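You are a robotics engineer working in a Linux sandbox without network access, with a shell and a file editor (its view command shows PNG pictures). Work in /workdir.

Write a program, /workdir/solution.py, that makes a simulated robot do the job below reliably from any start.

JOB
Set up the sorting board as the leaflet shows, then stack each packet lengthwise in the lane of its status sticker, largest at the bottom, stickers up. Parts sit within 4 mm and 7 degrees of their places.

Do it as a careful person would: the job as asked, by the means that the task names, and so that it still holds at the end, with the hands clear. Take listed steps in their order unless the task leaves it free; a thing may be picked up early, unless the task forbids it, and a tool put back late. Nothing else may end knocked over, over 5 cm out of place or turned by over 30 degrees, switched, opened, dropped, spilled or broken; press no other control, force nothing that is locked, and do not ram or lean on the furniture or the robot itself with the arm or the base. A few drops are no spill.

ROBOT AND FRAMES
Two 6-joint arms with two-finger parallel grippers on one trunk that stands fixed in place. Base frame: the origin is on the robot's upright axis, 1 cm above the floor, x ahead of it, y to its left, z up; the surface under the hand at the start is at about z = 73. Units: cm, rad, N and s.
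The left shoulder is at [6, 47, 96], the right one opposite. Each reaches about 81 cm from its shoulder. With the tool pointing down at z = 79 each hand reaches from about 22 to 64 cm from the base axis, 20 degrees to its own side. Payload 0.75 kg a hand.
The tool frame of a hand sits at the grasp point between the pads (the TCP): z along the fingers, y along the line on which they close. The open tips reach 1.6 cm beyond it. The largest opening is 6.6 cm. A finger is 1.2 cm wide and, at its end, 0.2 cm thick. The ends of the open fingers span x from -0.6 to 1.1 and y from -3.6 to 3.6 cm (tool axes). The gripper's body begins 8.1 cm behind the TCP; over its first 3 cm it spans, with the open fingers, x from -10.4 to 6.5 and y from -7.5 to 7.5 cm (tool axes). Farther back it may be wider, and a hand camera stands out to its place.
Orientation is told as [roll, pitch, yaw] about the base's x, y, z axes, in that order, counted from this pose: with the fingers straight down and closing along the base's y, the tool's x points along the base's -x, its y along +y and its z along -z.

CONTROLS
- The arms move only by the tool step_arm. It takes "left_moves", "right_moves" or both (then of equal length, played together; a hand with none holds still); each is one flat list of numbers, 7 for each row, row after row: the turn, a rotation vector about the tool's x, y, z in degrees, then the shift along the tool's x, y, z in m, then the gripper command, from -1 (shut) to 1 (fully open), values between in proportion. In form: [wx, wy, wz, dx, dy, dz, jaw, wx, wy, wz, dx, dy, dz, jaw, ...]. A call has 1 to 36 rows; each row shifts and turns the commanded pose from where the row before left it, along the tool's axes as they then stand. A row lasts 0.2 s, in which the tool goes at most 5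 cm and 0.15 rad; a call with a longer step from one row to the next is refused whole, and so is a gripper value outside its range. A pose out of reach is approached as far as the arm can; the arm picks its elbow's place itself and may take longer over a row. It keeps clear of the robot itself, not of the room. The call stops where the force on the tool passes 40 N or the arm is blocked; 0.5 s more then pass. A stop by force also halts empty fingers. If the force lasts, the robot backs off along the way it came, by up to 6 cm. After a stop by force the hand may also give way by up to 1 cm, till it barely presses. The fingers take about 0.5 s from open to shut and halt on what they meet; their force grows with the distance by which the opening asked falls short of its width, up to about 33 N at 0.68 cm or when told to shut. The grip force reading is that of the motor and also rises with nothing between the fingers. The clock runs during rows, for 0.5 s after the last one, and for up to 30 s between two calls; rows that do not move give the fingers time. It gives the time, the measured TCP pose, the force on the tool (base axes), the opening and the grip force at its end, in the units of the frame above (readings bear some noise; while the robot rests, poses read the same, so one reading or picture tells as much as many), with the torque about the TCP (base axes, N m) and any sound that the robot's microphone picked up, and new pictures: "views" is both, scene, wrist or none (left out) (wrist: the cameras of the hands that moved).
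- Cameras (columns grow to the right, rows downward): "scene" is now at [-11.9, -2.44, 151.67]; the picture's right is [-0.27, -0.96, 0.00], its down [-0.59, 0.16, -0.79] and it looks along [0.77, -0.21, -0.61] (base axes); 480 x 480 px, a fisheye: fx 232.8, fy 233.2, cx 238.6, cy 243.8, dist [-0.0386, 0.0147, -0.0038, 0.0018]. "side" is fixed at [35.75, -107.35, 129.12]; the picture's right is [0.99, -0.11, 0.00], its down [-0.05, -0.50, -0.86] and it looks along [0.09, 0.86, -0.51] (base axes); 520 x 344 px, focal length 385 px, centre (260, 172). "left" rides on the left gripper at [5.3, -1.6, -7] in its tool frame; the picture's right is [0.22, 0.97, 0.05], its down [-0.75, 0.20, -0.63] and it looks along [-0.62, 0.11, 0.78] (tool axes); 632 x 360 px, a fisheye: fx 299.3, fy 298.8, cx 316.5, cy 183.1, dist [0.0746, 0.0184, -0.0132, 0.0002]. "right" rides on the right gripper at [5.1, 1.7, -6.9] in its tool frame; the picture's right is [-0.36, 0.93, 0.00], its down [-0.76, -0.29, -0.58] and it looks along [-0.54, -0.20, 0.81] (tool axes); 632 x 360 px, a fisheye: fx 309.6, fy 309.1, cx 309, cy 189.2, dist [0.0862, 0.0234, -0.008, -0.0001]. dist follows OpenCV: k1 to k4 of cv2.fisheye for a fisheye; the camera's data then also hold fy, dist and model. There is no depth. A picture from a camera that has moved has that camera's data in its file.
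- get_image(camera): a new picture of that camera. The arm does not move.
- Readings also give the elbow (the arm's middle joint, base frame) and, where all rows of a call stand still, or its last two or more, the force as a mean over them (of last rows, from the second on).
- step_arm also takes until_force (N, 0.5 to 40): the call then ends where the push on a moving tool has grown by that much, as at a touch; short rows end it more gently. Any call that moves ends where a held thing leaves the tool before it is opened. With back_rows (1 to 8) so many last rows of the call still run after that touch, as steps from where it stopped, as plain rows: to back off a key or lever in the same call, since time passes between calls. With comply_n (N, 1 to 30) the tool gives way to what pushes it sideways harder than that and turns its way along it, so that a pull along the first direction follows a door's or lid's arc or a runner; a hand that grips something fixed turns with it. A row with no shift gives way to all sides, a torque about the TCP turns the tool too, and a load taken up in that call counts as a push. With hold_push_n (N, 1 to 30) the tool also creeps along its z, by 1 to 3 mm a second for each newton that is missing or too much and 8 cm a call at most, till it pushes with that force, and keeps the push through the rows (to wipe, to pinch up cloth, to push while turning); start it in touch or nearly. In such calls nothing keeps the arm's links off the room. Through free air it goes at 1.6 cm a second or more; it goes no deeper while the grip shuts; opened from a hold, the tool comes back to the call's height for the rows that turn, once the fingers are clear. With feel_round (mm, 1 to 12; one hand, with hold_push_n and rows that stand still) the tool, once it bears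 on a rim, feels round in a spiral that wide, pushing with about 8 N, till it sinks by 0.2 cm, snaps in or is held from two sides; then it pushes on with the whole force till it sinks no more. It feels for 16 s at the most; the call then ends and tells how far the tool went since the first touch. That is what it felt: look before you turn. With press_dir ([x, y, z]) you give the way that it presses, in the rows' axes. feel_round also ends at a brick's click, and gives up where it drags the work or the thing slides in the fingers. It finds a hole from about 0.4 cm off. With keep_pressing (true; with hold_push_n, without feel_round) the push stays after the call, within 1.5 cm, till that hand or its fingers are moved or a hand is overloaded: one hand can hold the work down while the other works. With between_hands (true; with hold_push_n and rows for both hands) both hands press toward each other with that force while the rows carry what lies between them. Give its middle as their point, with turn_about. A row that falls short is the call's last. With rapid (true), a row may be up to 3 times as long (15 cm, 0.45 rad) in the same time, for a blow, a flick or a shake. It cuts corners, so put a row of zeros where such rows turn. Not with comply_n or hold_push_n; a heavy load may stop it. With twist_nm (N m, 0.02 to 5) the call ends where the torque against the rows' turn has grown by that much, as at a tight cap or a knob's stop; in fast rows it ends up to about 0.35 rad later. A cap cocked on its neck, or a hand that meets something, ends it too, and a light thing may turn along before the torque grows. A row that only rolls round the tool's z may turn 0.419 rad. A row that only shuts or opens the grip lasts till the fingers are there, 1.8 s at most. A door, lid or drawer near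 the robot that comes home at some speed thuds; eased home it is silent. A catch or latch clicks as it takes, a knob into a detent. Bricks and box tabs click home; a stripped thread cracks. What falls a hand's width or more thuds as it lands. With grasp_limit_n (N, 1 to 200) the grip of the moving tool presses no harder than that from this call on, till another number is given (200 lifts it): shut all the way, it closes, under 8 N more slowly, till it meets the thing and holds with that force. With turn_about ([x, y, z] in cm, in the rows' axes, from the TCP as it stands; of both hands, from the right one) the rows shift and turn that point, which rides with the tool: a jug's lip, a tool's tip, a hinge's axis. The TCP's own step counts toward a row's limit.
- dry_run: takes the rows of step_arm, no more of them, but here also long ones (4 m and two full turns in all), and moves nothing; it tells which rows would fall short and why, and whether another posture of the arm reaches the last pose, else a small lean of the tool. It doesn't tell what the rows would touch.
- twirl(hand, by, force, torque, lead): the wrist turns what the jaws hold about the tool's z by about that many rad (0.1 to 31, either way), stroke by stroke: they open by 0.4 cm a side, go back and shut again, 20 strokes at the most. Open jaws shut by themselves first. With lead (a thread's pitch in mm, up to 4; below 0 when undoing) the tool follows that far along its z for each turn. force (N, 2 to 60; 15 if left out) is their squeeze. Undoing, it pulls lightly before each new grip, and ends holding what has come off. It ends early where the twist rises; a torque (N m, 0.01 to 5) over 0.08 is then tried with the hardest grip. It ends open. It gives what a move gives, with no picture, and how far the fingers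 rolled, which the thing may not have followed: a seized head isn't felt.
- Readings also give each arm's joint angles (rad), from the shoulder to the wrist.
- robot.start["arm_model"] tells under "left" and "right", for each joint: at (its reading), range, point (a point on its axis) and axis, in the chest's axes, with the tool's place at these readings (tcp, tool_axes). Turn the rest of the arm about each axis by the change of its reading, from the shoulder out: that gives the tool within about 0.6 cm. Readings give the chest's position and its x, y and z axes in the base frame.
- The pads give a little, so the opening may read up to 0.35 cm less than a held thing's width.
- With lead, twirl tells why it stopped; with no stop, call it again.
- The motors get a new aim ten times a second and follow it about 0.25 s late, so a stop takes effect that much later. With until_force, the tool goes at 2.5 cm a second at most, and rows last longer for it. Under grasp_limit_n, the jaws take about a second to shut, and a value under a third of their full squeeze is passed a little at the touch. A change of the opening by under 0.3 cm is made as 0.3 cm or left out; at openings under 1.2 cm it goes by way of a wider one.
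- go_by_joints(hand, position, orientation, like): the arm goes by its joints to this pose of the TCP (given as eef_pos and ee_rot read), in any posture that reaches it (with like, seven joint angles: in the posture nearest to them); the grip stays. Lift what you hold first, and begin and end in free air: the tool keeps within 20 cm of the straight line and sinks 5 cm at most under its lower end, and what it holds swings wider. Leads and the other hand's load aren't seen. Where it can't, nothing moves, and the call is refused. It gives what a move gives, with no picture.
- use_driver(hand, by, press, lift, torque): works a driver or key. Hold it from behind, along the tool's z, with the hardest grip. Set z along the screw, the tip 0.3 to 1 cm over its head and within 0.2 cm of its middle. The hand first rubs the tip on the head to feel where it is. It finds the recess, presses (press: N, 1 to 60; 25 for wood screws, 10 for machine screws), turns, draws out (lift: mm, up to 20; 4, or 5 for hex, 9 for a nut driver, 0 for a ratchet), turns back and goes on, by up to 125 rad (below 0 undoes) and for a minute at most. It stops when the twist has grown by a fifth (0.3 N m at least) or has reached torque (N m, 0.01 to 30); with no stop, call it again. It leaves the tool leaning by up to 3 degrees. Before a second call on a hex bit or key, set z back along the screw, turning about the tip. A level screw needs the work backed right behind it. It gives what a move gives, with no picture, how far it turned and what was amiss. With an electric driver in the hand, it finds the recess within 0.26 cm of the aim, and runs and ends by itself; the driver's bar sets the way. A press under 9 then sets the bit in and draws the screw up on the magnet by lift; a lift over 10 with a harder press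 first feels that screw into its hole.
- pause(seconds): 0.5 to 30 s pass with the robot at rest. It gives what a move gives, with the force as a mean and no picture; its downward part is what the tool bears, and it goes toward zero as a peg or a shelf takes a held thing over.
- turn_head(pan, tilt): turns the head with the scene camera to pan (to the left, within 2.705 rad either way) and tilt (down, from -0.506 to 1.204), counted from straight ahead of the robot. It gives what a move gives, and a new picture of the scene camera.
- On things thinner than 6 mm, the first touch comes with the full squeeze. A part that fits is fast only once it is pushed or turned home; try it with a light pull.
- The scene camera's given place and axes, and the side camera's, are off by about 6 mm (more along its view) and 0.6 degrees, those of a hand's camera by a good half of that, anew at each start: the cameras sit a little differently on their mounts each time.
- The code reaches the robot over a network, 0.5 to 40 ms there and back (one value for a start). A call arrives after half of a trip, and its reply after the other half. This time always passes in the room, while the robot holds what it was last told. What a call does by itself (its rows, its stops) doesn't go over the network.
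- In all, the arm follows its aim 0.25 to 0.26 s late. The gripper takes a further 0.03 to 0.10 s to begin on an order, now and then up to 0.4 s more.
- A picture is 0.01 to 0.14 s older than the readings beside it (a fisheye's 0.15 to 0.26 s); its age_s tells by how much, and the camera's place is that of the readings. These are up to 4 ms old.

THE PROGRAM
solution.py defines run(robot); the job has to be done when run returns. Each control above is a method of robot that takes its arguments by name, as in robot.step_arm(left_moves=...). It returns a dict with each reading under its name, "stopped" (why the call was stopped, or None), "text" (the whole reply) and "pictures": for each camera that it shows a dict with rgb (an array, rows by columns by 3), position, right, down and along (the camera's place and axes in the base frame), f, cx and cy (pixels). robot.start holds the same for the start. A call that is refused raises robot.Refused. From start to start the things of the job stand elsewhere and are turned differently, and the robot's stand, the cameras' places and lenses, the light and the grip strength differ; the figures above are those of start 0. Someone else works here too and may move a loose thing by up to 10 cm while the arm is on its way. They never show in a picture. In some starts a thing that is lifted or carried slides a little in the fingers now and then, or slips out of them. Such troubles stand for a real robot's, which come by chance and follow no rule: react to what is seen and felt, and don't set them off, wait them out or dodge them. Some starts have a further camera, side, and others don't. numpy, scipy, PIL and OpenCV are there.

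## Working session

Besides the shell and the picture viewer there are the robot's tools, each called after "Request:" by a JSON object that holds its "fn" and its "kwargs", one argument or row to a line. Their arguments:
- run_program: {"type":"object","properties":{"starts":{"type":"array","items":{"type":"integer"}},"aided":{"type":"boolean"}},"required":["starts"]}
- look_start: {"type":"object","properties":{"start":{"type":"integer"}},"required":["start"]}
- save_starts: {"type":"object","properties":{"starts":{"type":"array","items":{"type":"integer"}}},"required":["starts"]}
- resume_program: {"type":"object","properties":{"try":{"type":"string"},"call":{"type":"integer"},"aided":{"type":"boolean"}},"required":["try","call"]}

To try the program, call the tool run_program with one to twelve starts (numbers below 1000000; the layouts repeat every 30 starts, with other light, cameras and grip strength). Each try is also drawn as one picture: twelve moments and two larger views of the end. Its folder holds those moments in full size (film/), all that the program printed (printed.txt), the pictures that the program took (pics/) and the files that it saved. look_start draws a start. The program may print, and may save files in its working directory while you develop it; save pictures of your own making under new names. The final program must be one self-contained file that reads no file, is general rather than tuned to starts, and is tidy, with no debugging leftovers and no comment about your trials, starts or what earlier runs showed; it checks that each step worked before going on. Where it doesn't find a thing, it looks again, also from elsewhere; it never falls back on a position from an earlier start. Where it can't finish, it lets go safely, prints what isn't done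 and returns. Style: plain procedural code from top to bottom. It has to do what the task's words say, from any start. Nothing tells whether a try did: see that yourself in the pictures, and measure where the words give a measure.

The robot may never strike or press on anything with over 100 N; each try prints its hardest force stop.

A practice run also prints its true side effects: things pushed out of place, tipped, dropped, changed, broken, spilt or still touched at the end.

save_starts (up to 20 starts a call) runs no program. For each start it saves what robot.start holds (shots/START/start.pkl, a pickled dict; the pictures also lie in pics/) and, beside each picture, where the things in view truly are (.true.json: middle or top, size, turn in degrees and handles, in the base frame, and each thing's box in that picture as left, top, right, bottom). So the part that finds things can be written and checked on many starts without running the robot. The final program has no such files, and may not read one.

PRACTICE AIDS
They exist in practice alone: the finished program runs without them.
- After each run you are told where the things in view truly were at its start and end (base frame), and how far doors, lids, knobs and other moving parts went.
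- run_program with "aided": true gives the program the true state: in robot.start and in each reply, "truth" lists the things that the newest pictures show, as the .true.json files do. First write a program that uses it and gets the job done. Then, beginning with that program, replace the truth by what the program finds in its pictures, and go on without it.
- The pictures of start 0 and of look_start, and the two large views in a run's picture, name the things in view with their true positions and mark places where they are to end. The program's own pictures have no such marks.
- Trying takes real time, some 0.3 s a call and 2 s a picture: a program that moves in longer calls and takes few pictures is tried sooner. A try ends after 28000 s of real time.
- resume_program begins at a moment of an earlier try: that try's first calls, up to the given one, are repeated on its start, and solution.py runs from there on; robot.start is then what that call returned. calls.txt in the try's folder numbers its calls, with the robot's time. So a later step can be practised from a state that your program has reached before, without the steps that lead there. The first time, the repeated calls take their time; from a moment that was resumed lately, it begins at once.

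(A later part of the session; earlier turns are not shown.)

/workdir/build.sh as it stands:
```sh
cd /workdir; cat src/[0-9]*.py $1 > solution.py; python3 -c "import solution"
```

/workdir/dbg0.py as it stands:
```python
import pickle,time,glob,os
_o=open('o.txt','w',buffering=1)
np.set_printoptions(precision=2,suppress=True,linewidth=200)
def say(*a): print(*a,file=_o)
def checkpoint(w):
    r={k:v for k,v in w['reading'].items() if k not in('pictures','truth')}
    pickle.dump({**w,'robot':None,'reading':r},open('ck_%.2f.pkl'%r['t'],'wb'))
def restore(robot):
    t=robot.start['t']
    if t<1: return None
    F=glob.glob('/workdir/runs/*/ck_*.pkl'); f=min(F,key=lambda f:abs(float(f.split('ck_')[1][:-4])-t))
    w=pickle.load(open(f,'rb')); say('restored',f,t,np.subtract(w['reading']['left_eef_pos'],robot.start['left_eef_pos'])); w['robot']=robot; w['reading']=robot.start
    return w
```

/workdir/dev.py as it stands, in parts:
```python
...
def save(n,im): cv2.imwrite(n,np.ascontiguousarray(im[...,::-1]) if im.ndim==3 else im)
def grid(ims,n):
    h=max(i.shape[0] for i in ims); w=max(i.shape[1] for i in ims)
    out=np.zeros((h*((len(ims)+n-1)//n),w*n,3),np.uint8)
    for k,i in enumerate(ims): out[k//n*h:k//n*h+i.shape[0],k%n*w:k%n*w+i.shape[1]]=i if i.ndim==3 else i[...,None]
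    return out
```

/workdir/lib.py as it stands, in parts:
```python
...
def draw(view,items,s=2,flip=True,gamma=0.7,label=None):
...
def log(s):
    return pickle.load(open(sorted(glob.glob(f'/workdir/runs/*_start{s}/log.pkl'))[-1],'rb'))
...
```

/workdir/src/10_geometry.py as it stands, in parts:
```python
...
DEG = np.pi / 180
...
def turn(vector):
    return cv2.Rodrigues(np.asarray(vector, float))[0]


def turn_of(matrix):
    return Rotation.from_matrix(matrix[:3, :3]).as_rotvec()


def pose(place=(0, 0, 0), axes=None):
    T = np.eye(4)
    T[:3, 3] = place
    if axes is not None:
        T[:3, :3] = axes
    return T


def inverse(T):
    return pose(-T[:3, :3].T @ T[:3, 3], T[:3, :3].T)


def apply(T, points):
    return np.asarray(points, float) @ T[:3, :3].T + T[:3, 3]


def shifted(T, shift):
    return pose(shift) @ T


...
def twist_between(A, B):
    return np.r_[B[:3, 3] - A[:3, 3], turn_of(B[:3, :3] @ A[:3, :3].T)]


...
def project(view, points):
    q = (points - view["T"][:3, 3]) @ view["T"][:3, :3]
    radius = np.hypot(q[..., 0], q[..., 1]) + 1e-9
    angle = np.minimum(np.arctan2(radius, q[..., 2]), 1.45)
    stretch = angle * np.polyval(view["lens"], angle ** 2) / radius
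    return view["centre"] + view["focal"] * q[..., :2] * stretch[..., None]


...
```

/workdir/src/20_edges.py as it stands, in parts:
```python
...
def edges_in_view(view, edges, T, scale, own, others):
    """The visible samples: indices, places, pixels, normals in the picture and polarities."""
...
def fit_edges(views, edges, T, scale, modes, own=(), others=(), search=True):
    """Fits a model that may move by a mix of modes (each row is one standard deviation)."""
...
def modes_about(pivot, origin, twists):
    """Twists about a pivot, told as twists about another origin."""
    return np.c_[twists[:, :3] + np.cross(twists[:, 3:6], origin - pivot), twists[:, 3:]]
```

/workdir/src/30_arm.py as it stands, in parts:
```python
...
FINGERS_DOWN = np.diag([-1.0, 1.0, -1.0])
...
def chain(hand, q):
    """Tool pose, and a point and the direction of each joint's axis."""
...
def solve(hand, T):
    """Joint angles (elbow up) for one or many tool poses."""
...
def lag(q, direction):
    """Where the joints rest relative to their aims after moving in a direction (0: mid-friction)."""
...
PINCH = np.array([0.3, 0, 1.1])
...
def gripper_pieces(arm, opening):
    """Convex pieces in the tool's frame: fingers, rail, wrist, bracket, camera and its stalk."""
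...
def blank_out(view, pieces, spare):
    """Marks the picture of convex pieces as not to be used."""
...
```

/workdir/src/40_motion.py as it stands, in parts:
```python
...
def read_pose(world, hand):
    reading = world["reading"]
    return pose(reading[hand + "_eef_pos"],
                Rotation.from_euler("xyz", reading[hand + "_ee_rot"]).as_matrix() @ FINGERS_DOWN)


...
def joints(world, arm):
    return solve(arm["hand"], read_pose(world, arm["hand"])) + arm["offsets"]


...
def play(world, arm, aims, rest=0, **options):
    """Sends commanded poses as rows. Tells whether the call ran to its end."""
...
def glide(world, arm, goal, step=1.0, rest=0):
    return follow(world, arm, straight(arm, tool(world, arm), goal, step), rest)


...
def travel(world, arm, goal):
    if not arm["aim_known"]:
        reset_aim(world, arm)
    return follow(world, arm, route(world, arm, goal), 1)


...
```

Request:
{"fn": "resume_program", "kwargs": {
  "try": "009_start0",
  "call": 104
}}

```text
start 0: the program ran to its end; ended at 569 s after 122 calls; force stops 0; side effects: lane large problem broken; picture: runs/010_start0/film.png
truly, at the start (base frame, cm): short lane divider middle [32.6, -4.5, 75.5], turned -7.0 degrees; short lane divider middle [36.2, -27.5, 75.5], turned 16.0 degrees; short lane divider middle [38.8, -6.0, 75.5], turned -8.0 degrees; short lane divider middle [43.0, -26.8, 75.5], turned -5.0 degrees; yellow lane sign middle [69.6, -42.0, 76.4], turned 96.0 degrees; blue lane sign middle [68.9, -52.6, 76.4], turned -82.0 degrees; green lane sign middle [61.4, 28.3, 76.4], turned -83.0 degrees; red lane sign middle [62.3, 19.8, 76.4], turned 98.0 degrees; large done packet middle [34.1, 30.4, 75.2], turned -82.0 degrees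; large problem packet middle [37.6, 10.6, 75.4], turned -107.0 degrees; large in process packet middle [34.5, 23.1, 75.3], turned -80.0 degrees; large pending packet middle [42.6, -60.9, 75.1], turned -111.0 degrees; medium pending packet middle [52.6, 25.1, 74.7], turned 109.0 degrees; medium problem packet middle [41.6, -51.5, 75.0], turned -89.0 degrees; medium done packet middle [41.9, -42.0, 74.8], turned 77.0 degrees; small in process packet middle [58.6, -41.6, 74.5], turned -137.0 degrees
truly, at the end (base frame, cm): short lane divider middle [33.1, -4.3, 75.5], turned -7.0 degrees; short lane divider middle [36.2, -27.5, 75.5], turned 16.0 degrees; short lane divider middle [38.9, -6.1, 75.5], turned -8.0 degrees; short lane divider middle [43.0, -26.8, 75.5], turned -5.0 degrees; yellow lane sign middle [52.2, -41.8, 75.9], turned -180.0 degrees; blue lane sign middle [68.9, -52.6, 76.4], turned -82.0 degrees; green lane sign middle [61.4, 28.3, 76.4], turned -83.0 degrees; red lane sign middle [62.3, 19.8, 76.4], turned 98.0 degrees; large done packet middle [34.1, 30.4, 75.2], turned -82.0 degrees; large problem packet middle [37.9, 10.7, 75.4], turned -107.0 degrees; large in process packet middle [34.5, 23.1, 75.3], turned -80.0 degrees; large pending packet middle [42.6, -60.9, 75.1], turned -111.0 degrees; medium pending packet middle [52.6, 25.1, 74.7], turned 109.0 degrees; medium problem packet middle [41.6, -51.5, 75.0], turned -89.0 degrees; medium done packet middle [42.0, -41.6, 74.8], turned 67.0 degrees; small in process packet middle [58.6, -41.6, 74.5], turned -137.0 degrees
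```

```bash
cd /workdir && cat runs/010_start0/o.txt | cut -c1-150 | head -100; cat > m14.py <<'E'
from lib import *
out=pickle.load(open('runs/010_start0/log.pkl2','rb')); w=pickle.load(open(glob.glob('runs/010_start0/ck*')[0],'rb')); ims=[]; k=w['scale']
for part,hand,T1,T2,v0,v1,v2 in out:
    T=T2@inverse(T1)@part['T']; a=w['arms'][hand]
    blank_out(v2,apply(T2,gripper_pieces(a,v1['opening'])),1)
    M=modes_about(apply(T2,PINCH),T[:3,3],np.diag([.2,.2,.2,.12,.12,.12]))
    f=fit_edges([v1,v2],part['edges'],T,k,M,part['opaque']); g=fit_edges([v1],part['edges'],T,k,M,part['opaque'])
    for q in (f,g):
        D=inverse(T2@pose(PINCH))@q['T']@inverse(T)@T2@pose(PINCH); print(part['name'],'sup %.2f n %d'%(q['support'],q['count']),D[:3,3],turn_of(D)/DEG)
    i1,i2=[draw(v,[(edges_in_view(v,part['edges'],U,k,part['opaque'],())[2],c) for U,c in ((T,(255,0,255)),(f['T'],(0,255,0)))],s,False) for v,s in ((v1,1),(v2,2))]
    u=(project(v2,T[:3,3]+Z*3)*2).astype(int); u=np.clip(u-[158,180],0,[1264-316,360]); ims.append(np.concatenate([i1,i2[u[1]:u[1]+360,u[0]:u[0]+316]],1))
save('v/a.png',grid(ims,2))
E
python3 m14.py
```

```text
restored /workdir/runs/009_start0/ck_285.30.pkl 285.3 [-0.02  0.04  0.  ]
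divider 2 left 0 0 1.6 0 reach True clear 2.5430989349355095 width 0.2939911033550767
   e [ 1.44  0.7   0.09 -0.02 -0.01  0.04]
   e [ 1.14  1.63 -0.41 -0.02 -0.02  0.01]
   settle [ 0.72  1.82 -2.58  0.04  0.02  0.01]
   settle [ 1.85 -0.27  4.88 -0.08 -0.04  0.03]
   settle [ 2.15 -0.36  4.56 -0.08 -0.06  0.04]
   pre t 300.6 open 2.35 grip 0.0 [2.4, -2.4, 2.7] None
   shut t 301.8 open 0.20 grip 32.7 [0.2, -0.3, 5.0] None
   moved [-0.39 -0.21 -1.18 -0.01  0.02 -0.07]
   lift t 304.3 open 0.20 grip 32.8 [3.2, -5.7, -4.2] None
   e [ 0.6   0.95 -1.83  0.   -0.02  0.02]
   down t 317.7 open 0.20 grip 33.2 [2.8, -3.6, 3.4] None
   open t 318.8 open 2.30 grip 0.0 [2.8, -3.7, 1.8] None
divider 3 left 30 -3 1.2 0 reach True clear 1.8220756410945809 width 0.2939911033550767
   e [ 1.67  0.95 -0.75  0.05  0.   -0.02]
   e [ 1.03  1.02 -0.65  0.05  0.01 -0.02]
   settle [ 0.75  1.01 -1.14  0.03 -0.   -0.03]
   settle [ 1.36  1.13 -0.87  0.02 -0.03  0.  ]
   settle [ 0.55  1.11 -0.14  0.03  0.02  0.01]
   pre t 345.5 open 2.35 grip 0.0 [3.2, -3.6, -5.8] None
   shut t 346.6 open 0.20 grip 33.2 [6.3, -6.3, 0.8] None
   moved [0. 0. 0. 0. 0. 0.]
   lift t 349.4 open 0.20 grip 33.1 [-0.8, 1.9, -7.0] None
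   e [ 1.22  2.58 -3.95  0.1   0.02 -0.02]
   down t 361.4 open 0.20 grip 33.4 [0.0, 0.8, 4.8] None
   open t 363.0 open 2.30 grip 0.0 [1.6, -1.4, 0.0] None
red sign left 0 0 1.6 0 reach False clear 3.1136940298207256 width 0.4899851722584612
   e [-32.8   16.83  -7.03   0.33   0.62  -0.04]
   e [-21.25  11.15  38.08  -0.01  -0.02   0.04]
   settle [-19.24  10.18  42.83  -0.02  -0.13  -0.03]
   settle [-25.47  13.3   20.87   0.11   0.25   0.01]
   settle [-17.73  10.6   50.99  -0.06  -0.22   0.  ]
   pre t 391.1 open 2.55 grip 0.0 [-6.7, 3.0, -1.1] None
   shut t 392.3 open 0.00 grip 26.0 [16.2, -7.8, -3.3] None
   moved [ -1.93   0.88 -14.79   0.06   0.09   0.02]
   lift t 394.2 open 0.00 grip 26.1 [-2.4, 0.5, -5.2] None
   e [-44.73  22.27 -39.68   0.53   1.1   -0.05]
   down t 406.4 open 0.00 grip 25.8 [-7.3, 3.4, -1.1] None
   open t 407.6 open 2.49 grip 0.1 [8.5, -4.6, -0.4] None
yellow sign right 0 0 1.4 20 reach True clear 3.671226498963783 width 0.4899851722584612
   e [-0.76  1.09 -2.01  0.02  0.02 -0.01]
   e [-2.13  0.86 -1.73 -0.01  0.03  0.01]
   settle [-3.34  0.79 -3.89 -0.01  0.1   0.01]
   settle [-3.34  0.79 -3.89 -0.01  0.1   0.01]
   settle [-3.34  0.79 -3.89 -0.01  0.1   0.01]
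   pre t 429.6 open 2.44 grip 0.1 [-10.4, -1.2, 1.4] None
   shut t 430.7 open 0.36 grip 33.3 [-6.9, 0.1, 1.4] None
   moved [ 0.2 -0.1  0.   0.  -0.   0. ]
   lift t 433.5 open 0.36 grip 33.6 [-1.2, 0.9, -5.8] None
   e [-0.9   0.16 -4.14 -0.03  0.14 -0.03]
   down t 453.5 open 0.36 grip 33.0 [-8.2, 0.7, 2.3] None
   open t 454.6 open 2.46 grip 0.0 [-0.5, -1.3, 3.0] None
large red packet left 40 -4.5 0.8 0 reach True clear 2.0266414889857014 width 5.282040156946212
   e [-0.08  2.43 -2.24  0.09  0.04  0.03]
   e [-0.32  2.36 -2.89  0.08  0.03  0.01]
   settle [-0.1   2.46 -2.88  0.06  0.01  0.03]
   settle [-0.1   2.46 -2.78  0.06  0.01  0.03]
   settle [-0.1   2.46 -2.78  0.06  0.01  0.03]
   pre t 471.5 open 6.55 grip 0.1 [0.1, 2.4, -5.0] None
   shut t 473.5 open 5.18 grip 9.8 [0.3, 0.2, 0.9] None
   moved [ 0.09 -2.55  2.   -0.11  0.02 -0.05]
   lift t 476.2 open 5.18 grip 9.3 [1.2, 0.7, -6.6] None
   e [-1.22  3.06 -4.59  0.12  0.02  0.  ]
   down t 486.7 open 5.21 grip 9.6 [-4.4, 6.3, 5.2] None
   open t 487.6 open 6.61 grip 0.1 [-4.0, 5.2, 3.3] None
large red packet left 0 0 1.5 0 reach True clear 2.4007248982729124 width 5.282040156946212
   e [ 1.52  0.96 -0.68 -0.01 -0.02  0.  ]
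   e [ 0.11  1.99 -1.94  0.05  0.03  0.04]
   settle [ 1.25  0.84 -1.77  0.   -0.04 -0.01]
   settle [ 1.35  0.63 -1.47 -0.02 -0.04 -0.01]
   settle [ 1.35  0.63 -1.47 -0.02 -0.04  0.04]
   pre t 505.8 open 6.61 grip 0.1 [-0.3, -0.2, -4.8] None
   shut t 507.4 open 4.73 grip 29.7 [2.7, -1.5, 0.2] None
   moved [ 0.2  -0.29  0.39 -0.   -0.02  0.  ]
   lift t 510.2 open 4.73 grip 29.7 [-0.7, 0.6, -7.2] None
   e [ 0.24  1.67 -3.51  0.01  0.01  0.01]
   down t 520.7 open 4.73 grip 29.7 [1.7, -3.2, 11.1] None
   open t 522.1 open 6.61 grip 0.0 [1.8, -2.7, 3.3] None
medium green packet right 0 0 1.2 10 reach False clear 1.2752931240592105 width 4.8998517225846125
   e [-0.81  0.48 -0.83 -0.08  0.06 -0.37]
   e [-1.04  1.54  4.45 -0.08  0.17 -0.65]
   settle [-1.47  1.89  4.33 -0.13  0.18 -0.68]
   settle [-0.64  1.81  4.42 -0.1   0.14 -0.65]
   settle [-1.43  2.72  3.71 -0.08  0.12 -0.66]
   pre t 546.0 open 6.61 grip 0.0 [3.1, 0.7, 2.5] None
   shut t 547.5 open 4.96 grip 18.9 [1.6, 0.1, 0.6] None
   moved [-0.62 -0.62 -0.3  -0.03  0.03  0.03]
   lift t 550.3 open 4.93 grip 18.1 [-0.9, 1.2, -7.2] None
   e [ 1.59  0.38  4.27 -0.19  0.34 -1.62]
   down t 564.4 open 4.93 grip 17.8 [2.4, -0.5, 2.5] None
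   open t 566.0 open 6.61 grip 0.0 [0.1, -1.1, -0.9] None
t: 568.7
left_eef_pos: [42.91, -16.57, 87.7]
left_ee_rot: [0.649, -0.998, -2.196]
left_wrist_force: [-8.4, 12.3, 4.3]
left_moment: [0.01, 0.1, -0.2]
left_opening: 6.61
left_grasp_force: 0.1
left_joint angles: [0.918, 1.052, 0.0, 0.836, 1.222, 0.52, -1.801]
divider 2 sup 0.46 n 273 [ 0.175 -0.058  0.053] [-4.002 -1.048  3.68 ]
divider 2 sup 0.50 n 61 [-0.103  0.315  0.474] [  2.527 -17.759   0.757]
divider 3 sup 0.49 n 285 [ 0.032 -0.163  0.272] [6.085 0.06  3.69 ]
divider 3 sup 0.66 n 66 [-0.076 -0.167  0.125] [ 5.968 -2.718  4.124]
red sign sup 0.37 n 186 [-0.349  0.331  1.004] [-13.392 -19.986   3.582]
red sign sup 0.83 n 60 [-0.35   0.054  0.793] [-17.24  -20.425   0.673]
yellow sign sup 0.56 n 129 [ 0.05   0.204 -0.214] [-12.037  -1.674  -0.196]
yellow sign sup 0.49 n 69 [ 0.365 -0.215 -0.027] [  0.872  13.245 -16.2  ]
large red packet sup 0.58 n 234 [-0.097 -0.158  0.01 ] [-1.209 -0.083 -0.745]
large red packet sup 0.76 n 123 [-0.351  0.062  0.369] [-0.017 -0.445  0.356]
large red packet sup 0.57 n 243 [-0.128  0.365  0.023] [-0.748  0.039  0.334]
large red packet sup 0.42 n 99 [-0.231  0.191  0.15 ] [-1.61  -0.486 -2.156]
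medium green packet sup 0.50 n 191 [-0.022 -0.188  0.144] [-0.511  2.495  1.83 ]
medium green packet sup 0.51 n 105 [-0.168 -0.183  0.329] [-0.999  1.525  1.901]
```

View /workdir/v/a.png

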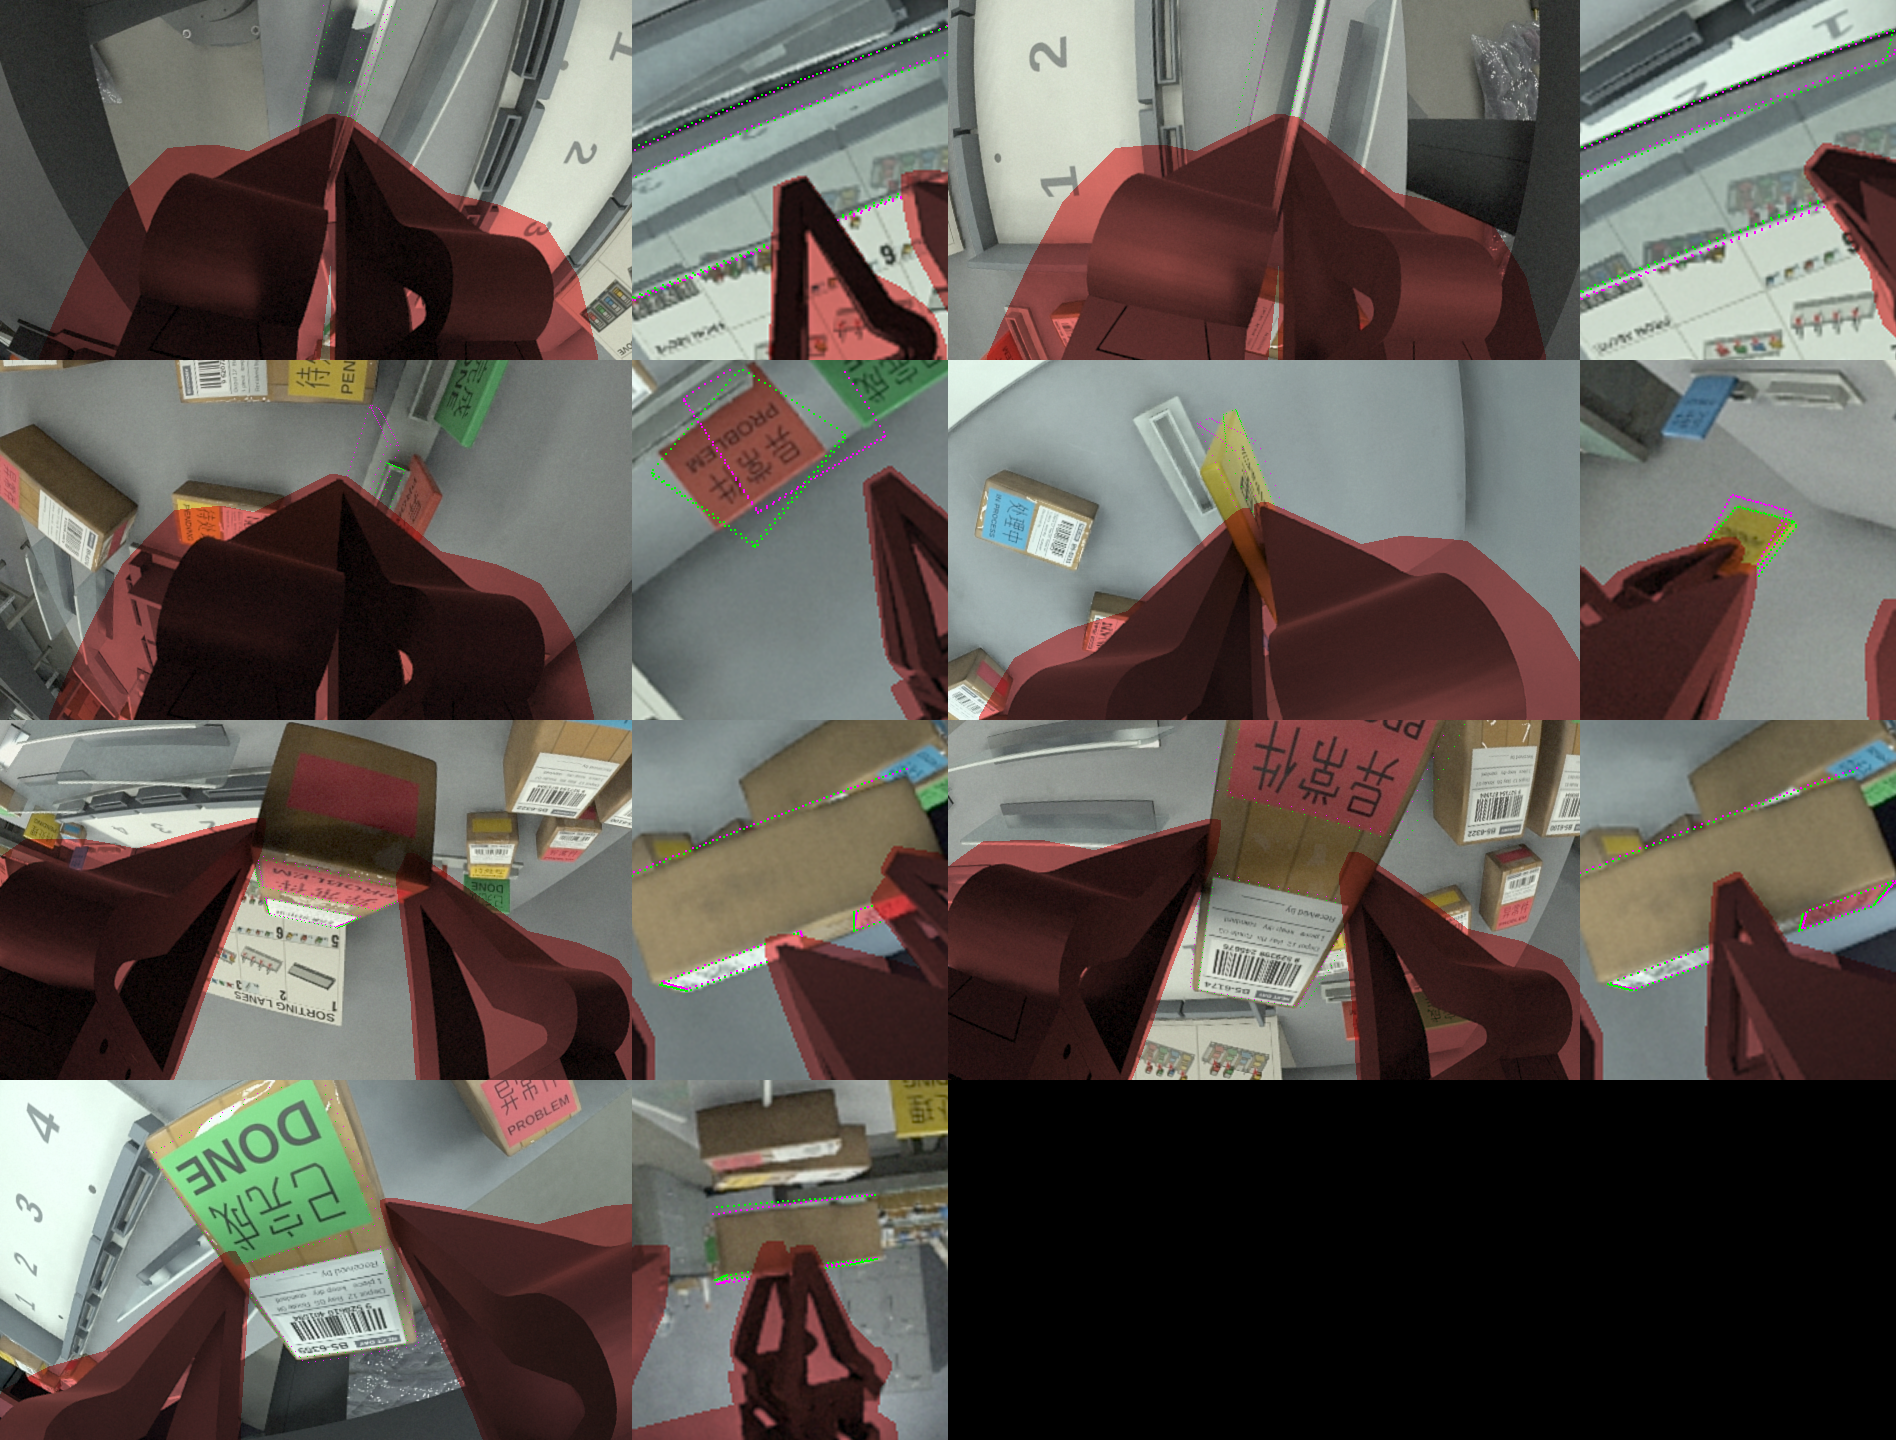

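```bash
cd /workdir
cat > dbg4.py <<'E'
def run(robot):
    w=restore(robot); a=w['arms']['left']
    P=pose((42,5,88),turn(-25*DEG*Y)@FINGERS_DOWN)
    travel(w,a,shifted(P,5*Z)); glide(w,a,P)
    aim=solve('left',a['aim']); q0=joints(w,a)-a['offsets']; say(q0,(q0-aim)*1e3,lag(q0,1)*1e3,lag(q0,-1)*1e3)
    for d,n in ((1,14),(-1,14)):
        q=joints(w,a)-a['offsets']; aim=q-lag(q,.75*d)
        for i in range(n):
            aim=aim+d*.0012*(i<n-2); play(w,a,[chain('left',aim)[0]],2 if i%4==3 else 0); q=joints(w,a)-a['offsets']
            say(((q-q0)*1e3).round(1),((q-aim-lag(q,d))*1e3).round(1))
E
sh build.sh "dbg0.py dbg4.py"; cat >> m14.py <<'E'
ims=[]
for part,hand,T1,T2,v0,v1,v2 in out[:2]:
    T=T2@inverse(T1)@part['T']
    ims.append(draw(v1,[(edges_in_view(v1,part['edges'],T,k,part['opaque'],())[2],(255,0,255))],4,False)[:640,880:1680])
save('v/a.png',grid(ims,2))
E
python3 m14.py >/dev/null
```

```text
(no output)
```

Request:
{"fn": "resume_program", "kwargs": {
  "try": "009_start0",
  "call": 104
}}

```text
start 0: the program ran to its end; ended at 318 s after 30 calls; force stops 0; side effects: none; picture: runs/011_start0/film.png
truly, at the start (base frame, cm): short lane divider middle [32.6, -4.5, 75.5], turned -7.0 degrees; short lane divider middle [36.2, -27.5, 75.5], turned 16.0 degrees; short lane divider middle [38.8, -6.0, 75.5], turned -8.0 degrees; short lane divider middle [43.0, -26.8, 75.5], turned -5.0 degrees; yellow lane sign middle [69.6, -42.0, 76.4], turned 96.0 degrees; blue lane sign middle [68.9, -52.6, 76.4], turned -82.0 degrees; green lane sign middle [61.4, 28.3, 76.4], turned -83.0 degrees; red lane sign middle [62.3, 19.8, 76.4], turned 98.0 degrees; large done packet middle [34.1, 30.4, 75.2], turned -82.0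 degrees; large problem packet middle [37.6, 10.6, 75.4], turned -107.0 degrees; large in process packet middle [34.5, 23.1, 75.3], turned -80.0 degrees; large pending packet middle [42.6, -60.9, 75.1], turned -111.0 degrees; medium pending packet middle [52.6, 25.1, 74.7], turned 109.0 degrees; medium problem packet middle [41.6, -51.5, 75.0], turned -89.0 degrees; medium done packet middle [41.9, -42.0, 74.8], turned 77.0 degrees; small in process packet middle [58.6, -41.6, 74.5], turned -137.0 degrees
truly, at the end (base frame, cm): short lane divider middle [32.6, -4.5, 75.5], turned -7.0 degrees; short lane divider middle [36.2, -27.5, 75.5], turned 16.0 degrees; short lane divider middle [38.8, -6.0, 75.5], turned -8.0 degrees; short lane divider middle [43.0, -26.8, 75.5], turned -5.0 degrees; yellow lane sign middle [69.6, -42.0, 76.4], turned 96.0 degrees; blue lane sign middle [68.9, -52.6, 76.4], turned -82.0 degrees; green lane sign middle [61.4, 28.3, 76.4], turned -83.0 degrees; red lane sign middle [62.3, 19.8, 76.4], turned 98.0 degrees; large done packet middle [34.1, 30.4, 75.2], turned -82.0 degrees; large problem packet middle [37.6, 10.6, 75.4], turned -107.0 degrees; large in process packet middle [34.5, 23.1, 75.3], turned -80.0 degrees; large pending packet middle [42.6, -60.9, 75.1], turned -111.0 degrees; medium pending packet middle [52.6, 25.1, 74.7], turned 109.0 degrees; medium problem packet middle [41.6, -51.5, 75.0], turned -89.0 degrees; medium done packet middle [41.9, -42.0, 74.8], turned 77.0 degrees; small in process packet middle [58.6, -41.6, 74.5], turned -137.0 degrees
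```

View /workdir/v/a.png

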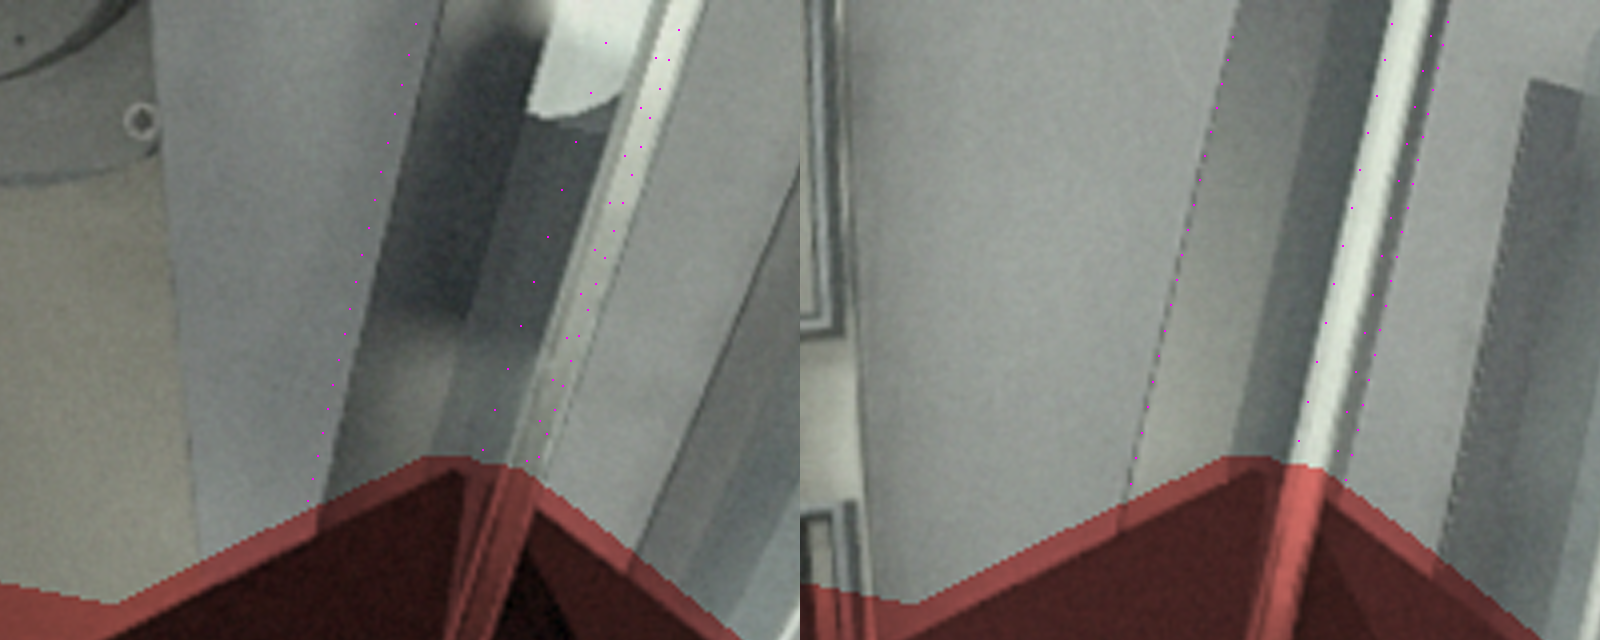

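```bash
cd /workdir && cat runs/011_start0/o.txt
```

```text
restored /workdir/runs/009_start0/ck_285.30.pkl 285.3 [-0.02  0.04  0.  ]
[-1.    0.62  1.33  0.47  0.97 -1.25] [ 1.81  1.08  5.39 -2.89 -3.2   1.83] [-3.5   3.68 -0.75 -3.2  -4.   -3.4 ] [ 3.5  46.28 14.15  3.2   4.    3.4 ]
[ 1.7 -0.4  2.8  1.7 -2.6  2.4] [ 1.4  3.7  3.5  1.3 -2.8  2. ]
[ 3.9  0.2  3.4  3.8 -2.6  1.9] [ 2.4  3.1  2.9  2.2 -4.   0.3]
[ 5.7 -0.7  8.8  6.7 -2.3  5.4] [ 2.9  1.1  7.1  3.9 -4.9  2.6]
[10.5  0.7  7.8  4.8  2.  10.6] [ 6.6  1.3  4.9  0.8 -1.8  6.6]
[10.5 -0.5 11.8  6.5  1.5 10.4] [ 5.4 -1.1  7.7  1.3 -3.5  5.3]
[11.5  3.  15.7  5.8  0.3 13.3] [ 5.2  1.1 10.4 -0.6 -5.9  6.9]
[12.8  6.4 14.3  7.2  6.5 10.2] [ 5.3  3.4  7.8 -0.4 -0.9  2.7]
[13.   6.7 13.8  8.8  7.8 10.5] [ 4.3  2.4  6.1  0.  -0.8  1.7]
[12.3  7.  13.6 11.9  8.8  9.1] [ 2.4  1.5  4.7  1.9 -1.  -0.9]
[15.6  6.5 18.4 14.1  6.9  9.9] [ 4.4 -0.1  8.3  2.9 -4.1 -1.2]
[18.4  7.  20.1 13.9  6.  11.7] [ 6.  -0.8  8.8  1.5 -6.2 -0.7]
[19.2 10.5 19.7 19.1 10.  14.6] [ 5.7  1.5  7.2  5.5 -3.4  1. ]
[19.2 10.5 19.7 19.1 10.  14.6] [ 5.7  1.5  7.2  5.5 -3.4  1. ]
[19.2 10.5 19.7 19.1 10.  14.6] [ 5.7  1.5  7.2  5.5 -3.4  1. ]
[19.4  8.9 22.7 12.9  2.3 11.6] [ 0.6 -5.8  2.4 -5.9 -7.5 -2.7]
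[19.1 10.5 12.7 10.8  7.9 13. ] [ 1.5 -3.  -6.4 -6.8 -0.7 -0.1]
[17.7 10.1 14.  11.7  2.4 12.6] [ 1.3 -2.2 -3.9 -4.6 -5.   0.8]
[16.8 10.1 14.4  9.1 -4.4  7.7] [  1.5  -1.   -2.3  -6.  -10.6  -2.9]
[16.7 10.4 13.8 11.7 -3.9  4.6] [ 2.7  0.5 -1.8 -2.3 -8.9 -4.9]
[14.9 10.5 13.7  9.9 -1.9  6.6] [ 2.1  1.8 -0.7 -2.8 -5.7 -1.6]
[14.5  9.5 14.4 11.7 -3.3  0. ] [ 2.9  2.   1.3  0.2 -5.9 -7. ]
[12.9  6.2 13.1 11.3 -2.9  2.3] [ 2.4 -0.1  1.1  1.  -4.3 -3.5]
[11.4  3.9 14.  11.2 -7.6 -3.8] [ 2.1 -1.1  3.2  2.  -7.8 -8.4]
[ 9.8  4.  12.3 10.  -8.  -4.8] [ 1.8  0.2  2.7  2.1 -7.  -8.2]
[ 7.4  4.2 12.  10.2 -7.3 -6.1] [ 0.5  1.6  3.6  3.5 -5.1 -8.4]
[  6.4  -0.3   9.4   8.4 -10.3  -8.6] [ 0.7 -1.7  2.2  2.8 -6.9 -9.6]
[  6.4  -0.3   9.4   8.4 -10.3  -8.6] [ 0.7 -1.7  2.2  2.8 -6.9 -9.6]
[  6.4  -0.3   9.4   8.4 -10.3  -8.6] [ 0.7 -1.7  2.2  2.8 -6.9 -9.6]
```

```bash
cd /workdir && cat > dbg4.py <<'E'
def run(robot):
    w=restore(robot); a=w['arms']['left']
    P=pose((42,5,88),turn(-25*DEG*Y)@FINGERS_DOWN)
    for mode in ('joints','rows1','rows6','force','tiny'):
        travel(w,a,P); q=joints(w,a)-a['offsets']; aim=q-lag(q,1); R=[]; t0=w['reading']['t']; C=[]
        for i in range(14):
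            d=.002 if mode!='tiny' or i<3 else .0002
            if mode=='joints':
                aim=aim+d; A=chain('left',aim)[0]; a['aim']=A
                w['reading']=robot.go_by_joints(hand='left',position=A[:3,3].tolist(),orientation=Rotation.from_matrix(A[:3,:3]@FINGERS_DOWN).as_euler('xyz').tolist(),like=list(w['reading']['left_joint angles']))
            else:
                n=6 if mode=='rows6' else 1; play(w,a,[chain('left',aim+d*(j+1)/n)[0] for j in range(n)],**({'until_force':30} if mode=='force' else {})); aim=aim+d
            q=joints(w,a)-a['offsets']; R.append((q-aim-lag(q,1))*1e3); C.append(twist_between(a['aim'],read_pose(w,'left'))[:3]*10)
        R=np.array(R)[3:]; C=np.array(C)[3:]; say(mode,'dt %.1f'%((w['reading']['t']-t0)/14),'mean',R.mean(0),'sd',R.std(0),'step sd',np.diff(R,axis=0).std(0),'mm',np.diff(C,axis=0).std(0))
E
sh build.sh "dbg0.py dbg4.py"
```

```text
(no output)
```

Request:
{"fn": "resume_program", "kwargs": {
  "try": "009_start0",
  "call": 104
}}

```text
start 0: the program ran to its end; ended at 367 s after 75 calls; force stops 0; side effects: none; picture: runs/012_start0/film.png
truly, at the start (base frame, cm): short lane divider middle [32.6, -4.5, 75.5], turned -7.0 degrees; short lane divider middle [36.2, -27.5, 75.5], turned 16.0 degrees; short lane divider middle [38.8, -6.0, 75.5], turned -8.0 degrees; short lane divider middle [43.0, -26.8, 75.5], turned -5.0 degrees; yellow lane sign middle [69.6, -42.0, 76.4], turned 96.0 degrees; blue lane sign middle [68.9, -52.6, 76.4], turned -82.0 degrees; green lane sign middle [61.4, 28.3, 76.4], turned -83.0 degrees; red lane sign middle [62.3, 19.8, 76.4], turned 98.0 degrees; large done packet middle [34.1, 30.4, 75.2], turned -82.0 degrees; large problem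 packet middle [37.6, 10.6, 75.4], turned -107.0 degrees; large in process packet middle [34.5, 23.1, 75.3], turned -80.0 degrees; large pending packet middle [42.6, -60.9, 75.1], turned -111.0 degrees; medium pending packet middle [52.6, 25.1, 74.7], turned 109.0 degrees; medium problem packet middle [41.6, -51.5, 75.0], turned -89.0 degrees; medium done packet middle [41.9, -42.0, 74.8], turned 77.0 degrees; small in process packet middle [58.6, -41.6, 74.5], turned -137.0 degrees
truly, at the end (base frame, cm): short lane divider middle [32.6, -4.5, 75.5], turned -7.0 degrees; short lane divider middle [36.2, -27.5, 75.5], turned 16.0 degrees; short lane divider middle [38.8, -6.0, 75.5], turned -8.0 degrees; short lane divider middle [43.0, -26.8, 75.5], turned -5.0 degrees; yellow lane sign middle [69.6, -42.0, 76.4], turned 96.0 degrees; blue lane sign middle [68.9, -52.6, 76.4], turned -82.0 degrees; green lane sign middle [61.4, 28.3, 76.4], turned -83.0 degrees; red lane sign middle [62.3, 19.8, 76.4], turned 98.0 degrees; large done packet middle [34.1, 30.4, 75.2], turned -82.0 degrees; large problem packet middle [37.6, 10.6, 75.4], turned -107.0 degrees; large in process packet middle [34.5, 23.1, 75.3], turned -80.0 degrees; large pending packet middle [42.6, -60.9, 75.1], turned -111.0 degrees; medium pending packet middle [52.6, 25.1, 74.7], turned 109.0 degrees; medium problem packet middle [41.6, -51.5, 75.0], turned -89.0 degrees; medium done packet middle [41.9, -42.0, 74.8], turned 77.0 degrees; small in process packet middle [58.6, -41.6, 74.5], turned -137.0 degrees
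```

```bash
cd /workdir && cat runs/012_start0/o.txt
```

```text
restored /workdir/runs/009_start0/ck_285.30.pkl 285.3 [-0.02  0.04  0.  ]
joints dt 0.7 mean [ 1.15  1.42  3.7  -1.27  1.95  3.74] sd [0.75 1.16 1.63 1.01 2.32 3.54] step sd [0.97 1.81 2.97 1.45 3.25 4.72] mm [0.49 0.68 0.94]
rows1 dt 0.8 mean [ 1.25 -0.37  6.69  0.01 -0.87  2.48] sd [0.99 1.66 3.51 2.13 3.34 2.14] step sd [1.46 1.43 2.81 3.35 3.41 3.  ] mm [0.6  0.53 0.42]
rows6 dt 1.7 mean [ 3.73  2.87  0.23  0.08 -0.45  6.46] sd [1.71 1.06 1.62 2.4  2.93 3.73] step sd [1.63 1.2  2.19 2.89 2.98 3.8 ] mm [0.61 0.66 0.77]
force dt 0.8 mean [ 5.89  2.47 -1.18  0.82 -0.88 10.65] sd [1.33 1.55 3.73 2.82 3.23 3.15] step sd [0.92 2.5  3.98 3.31 3.32 2.55] mm [0.63 0.68 1.26]
tiny dt 0.7 mean [ 6.53  5.87 -4.73  0.31  3.42  9.7 ] sd [0.33 0.82 2.01 1.08 1.75 0.55] step sd [0.15 0.62 1.49 1.22 1.71 0.89] mm [0.13 0.27 0.24]
```

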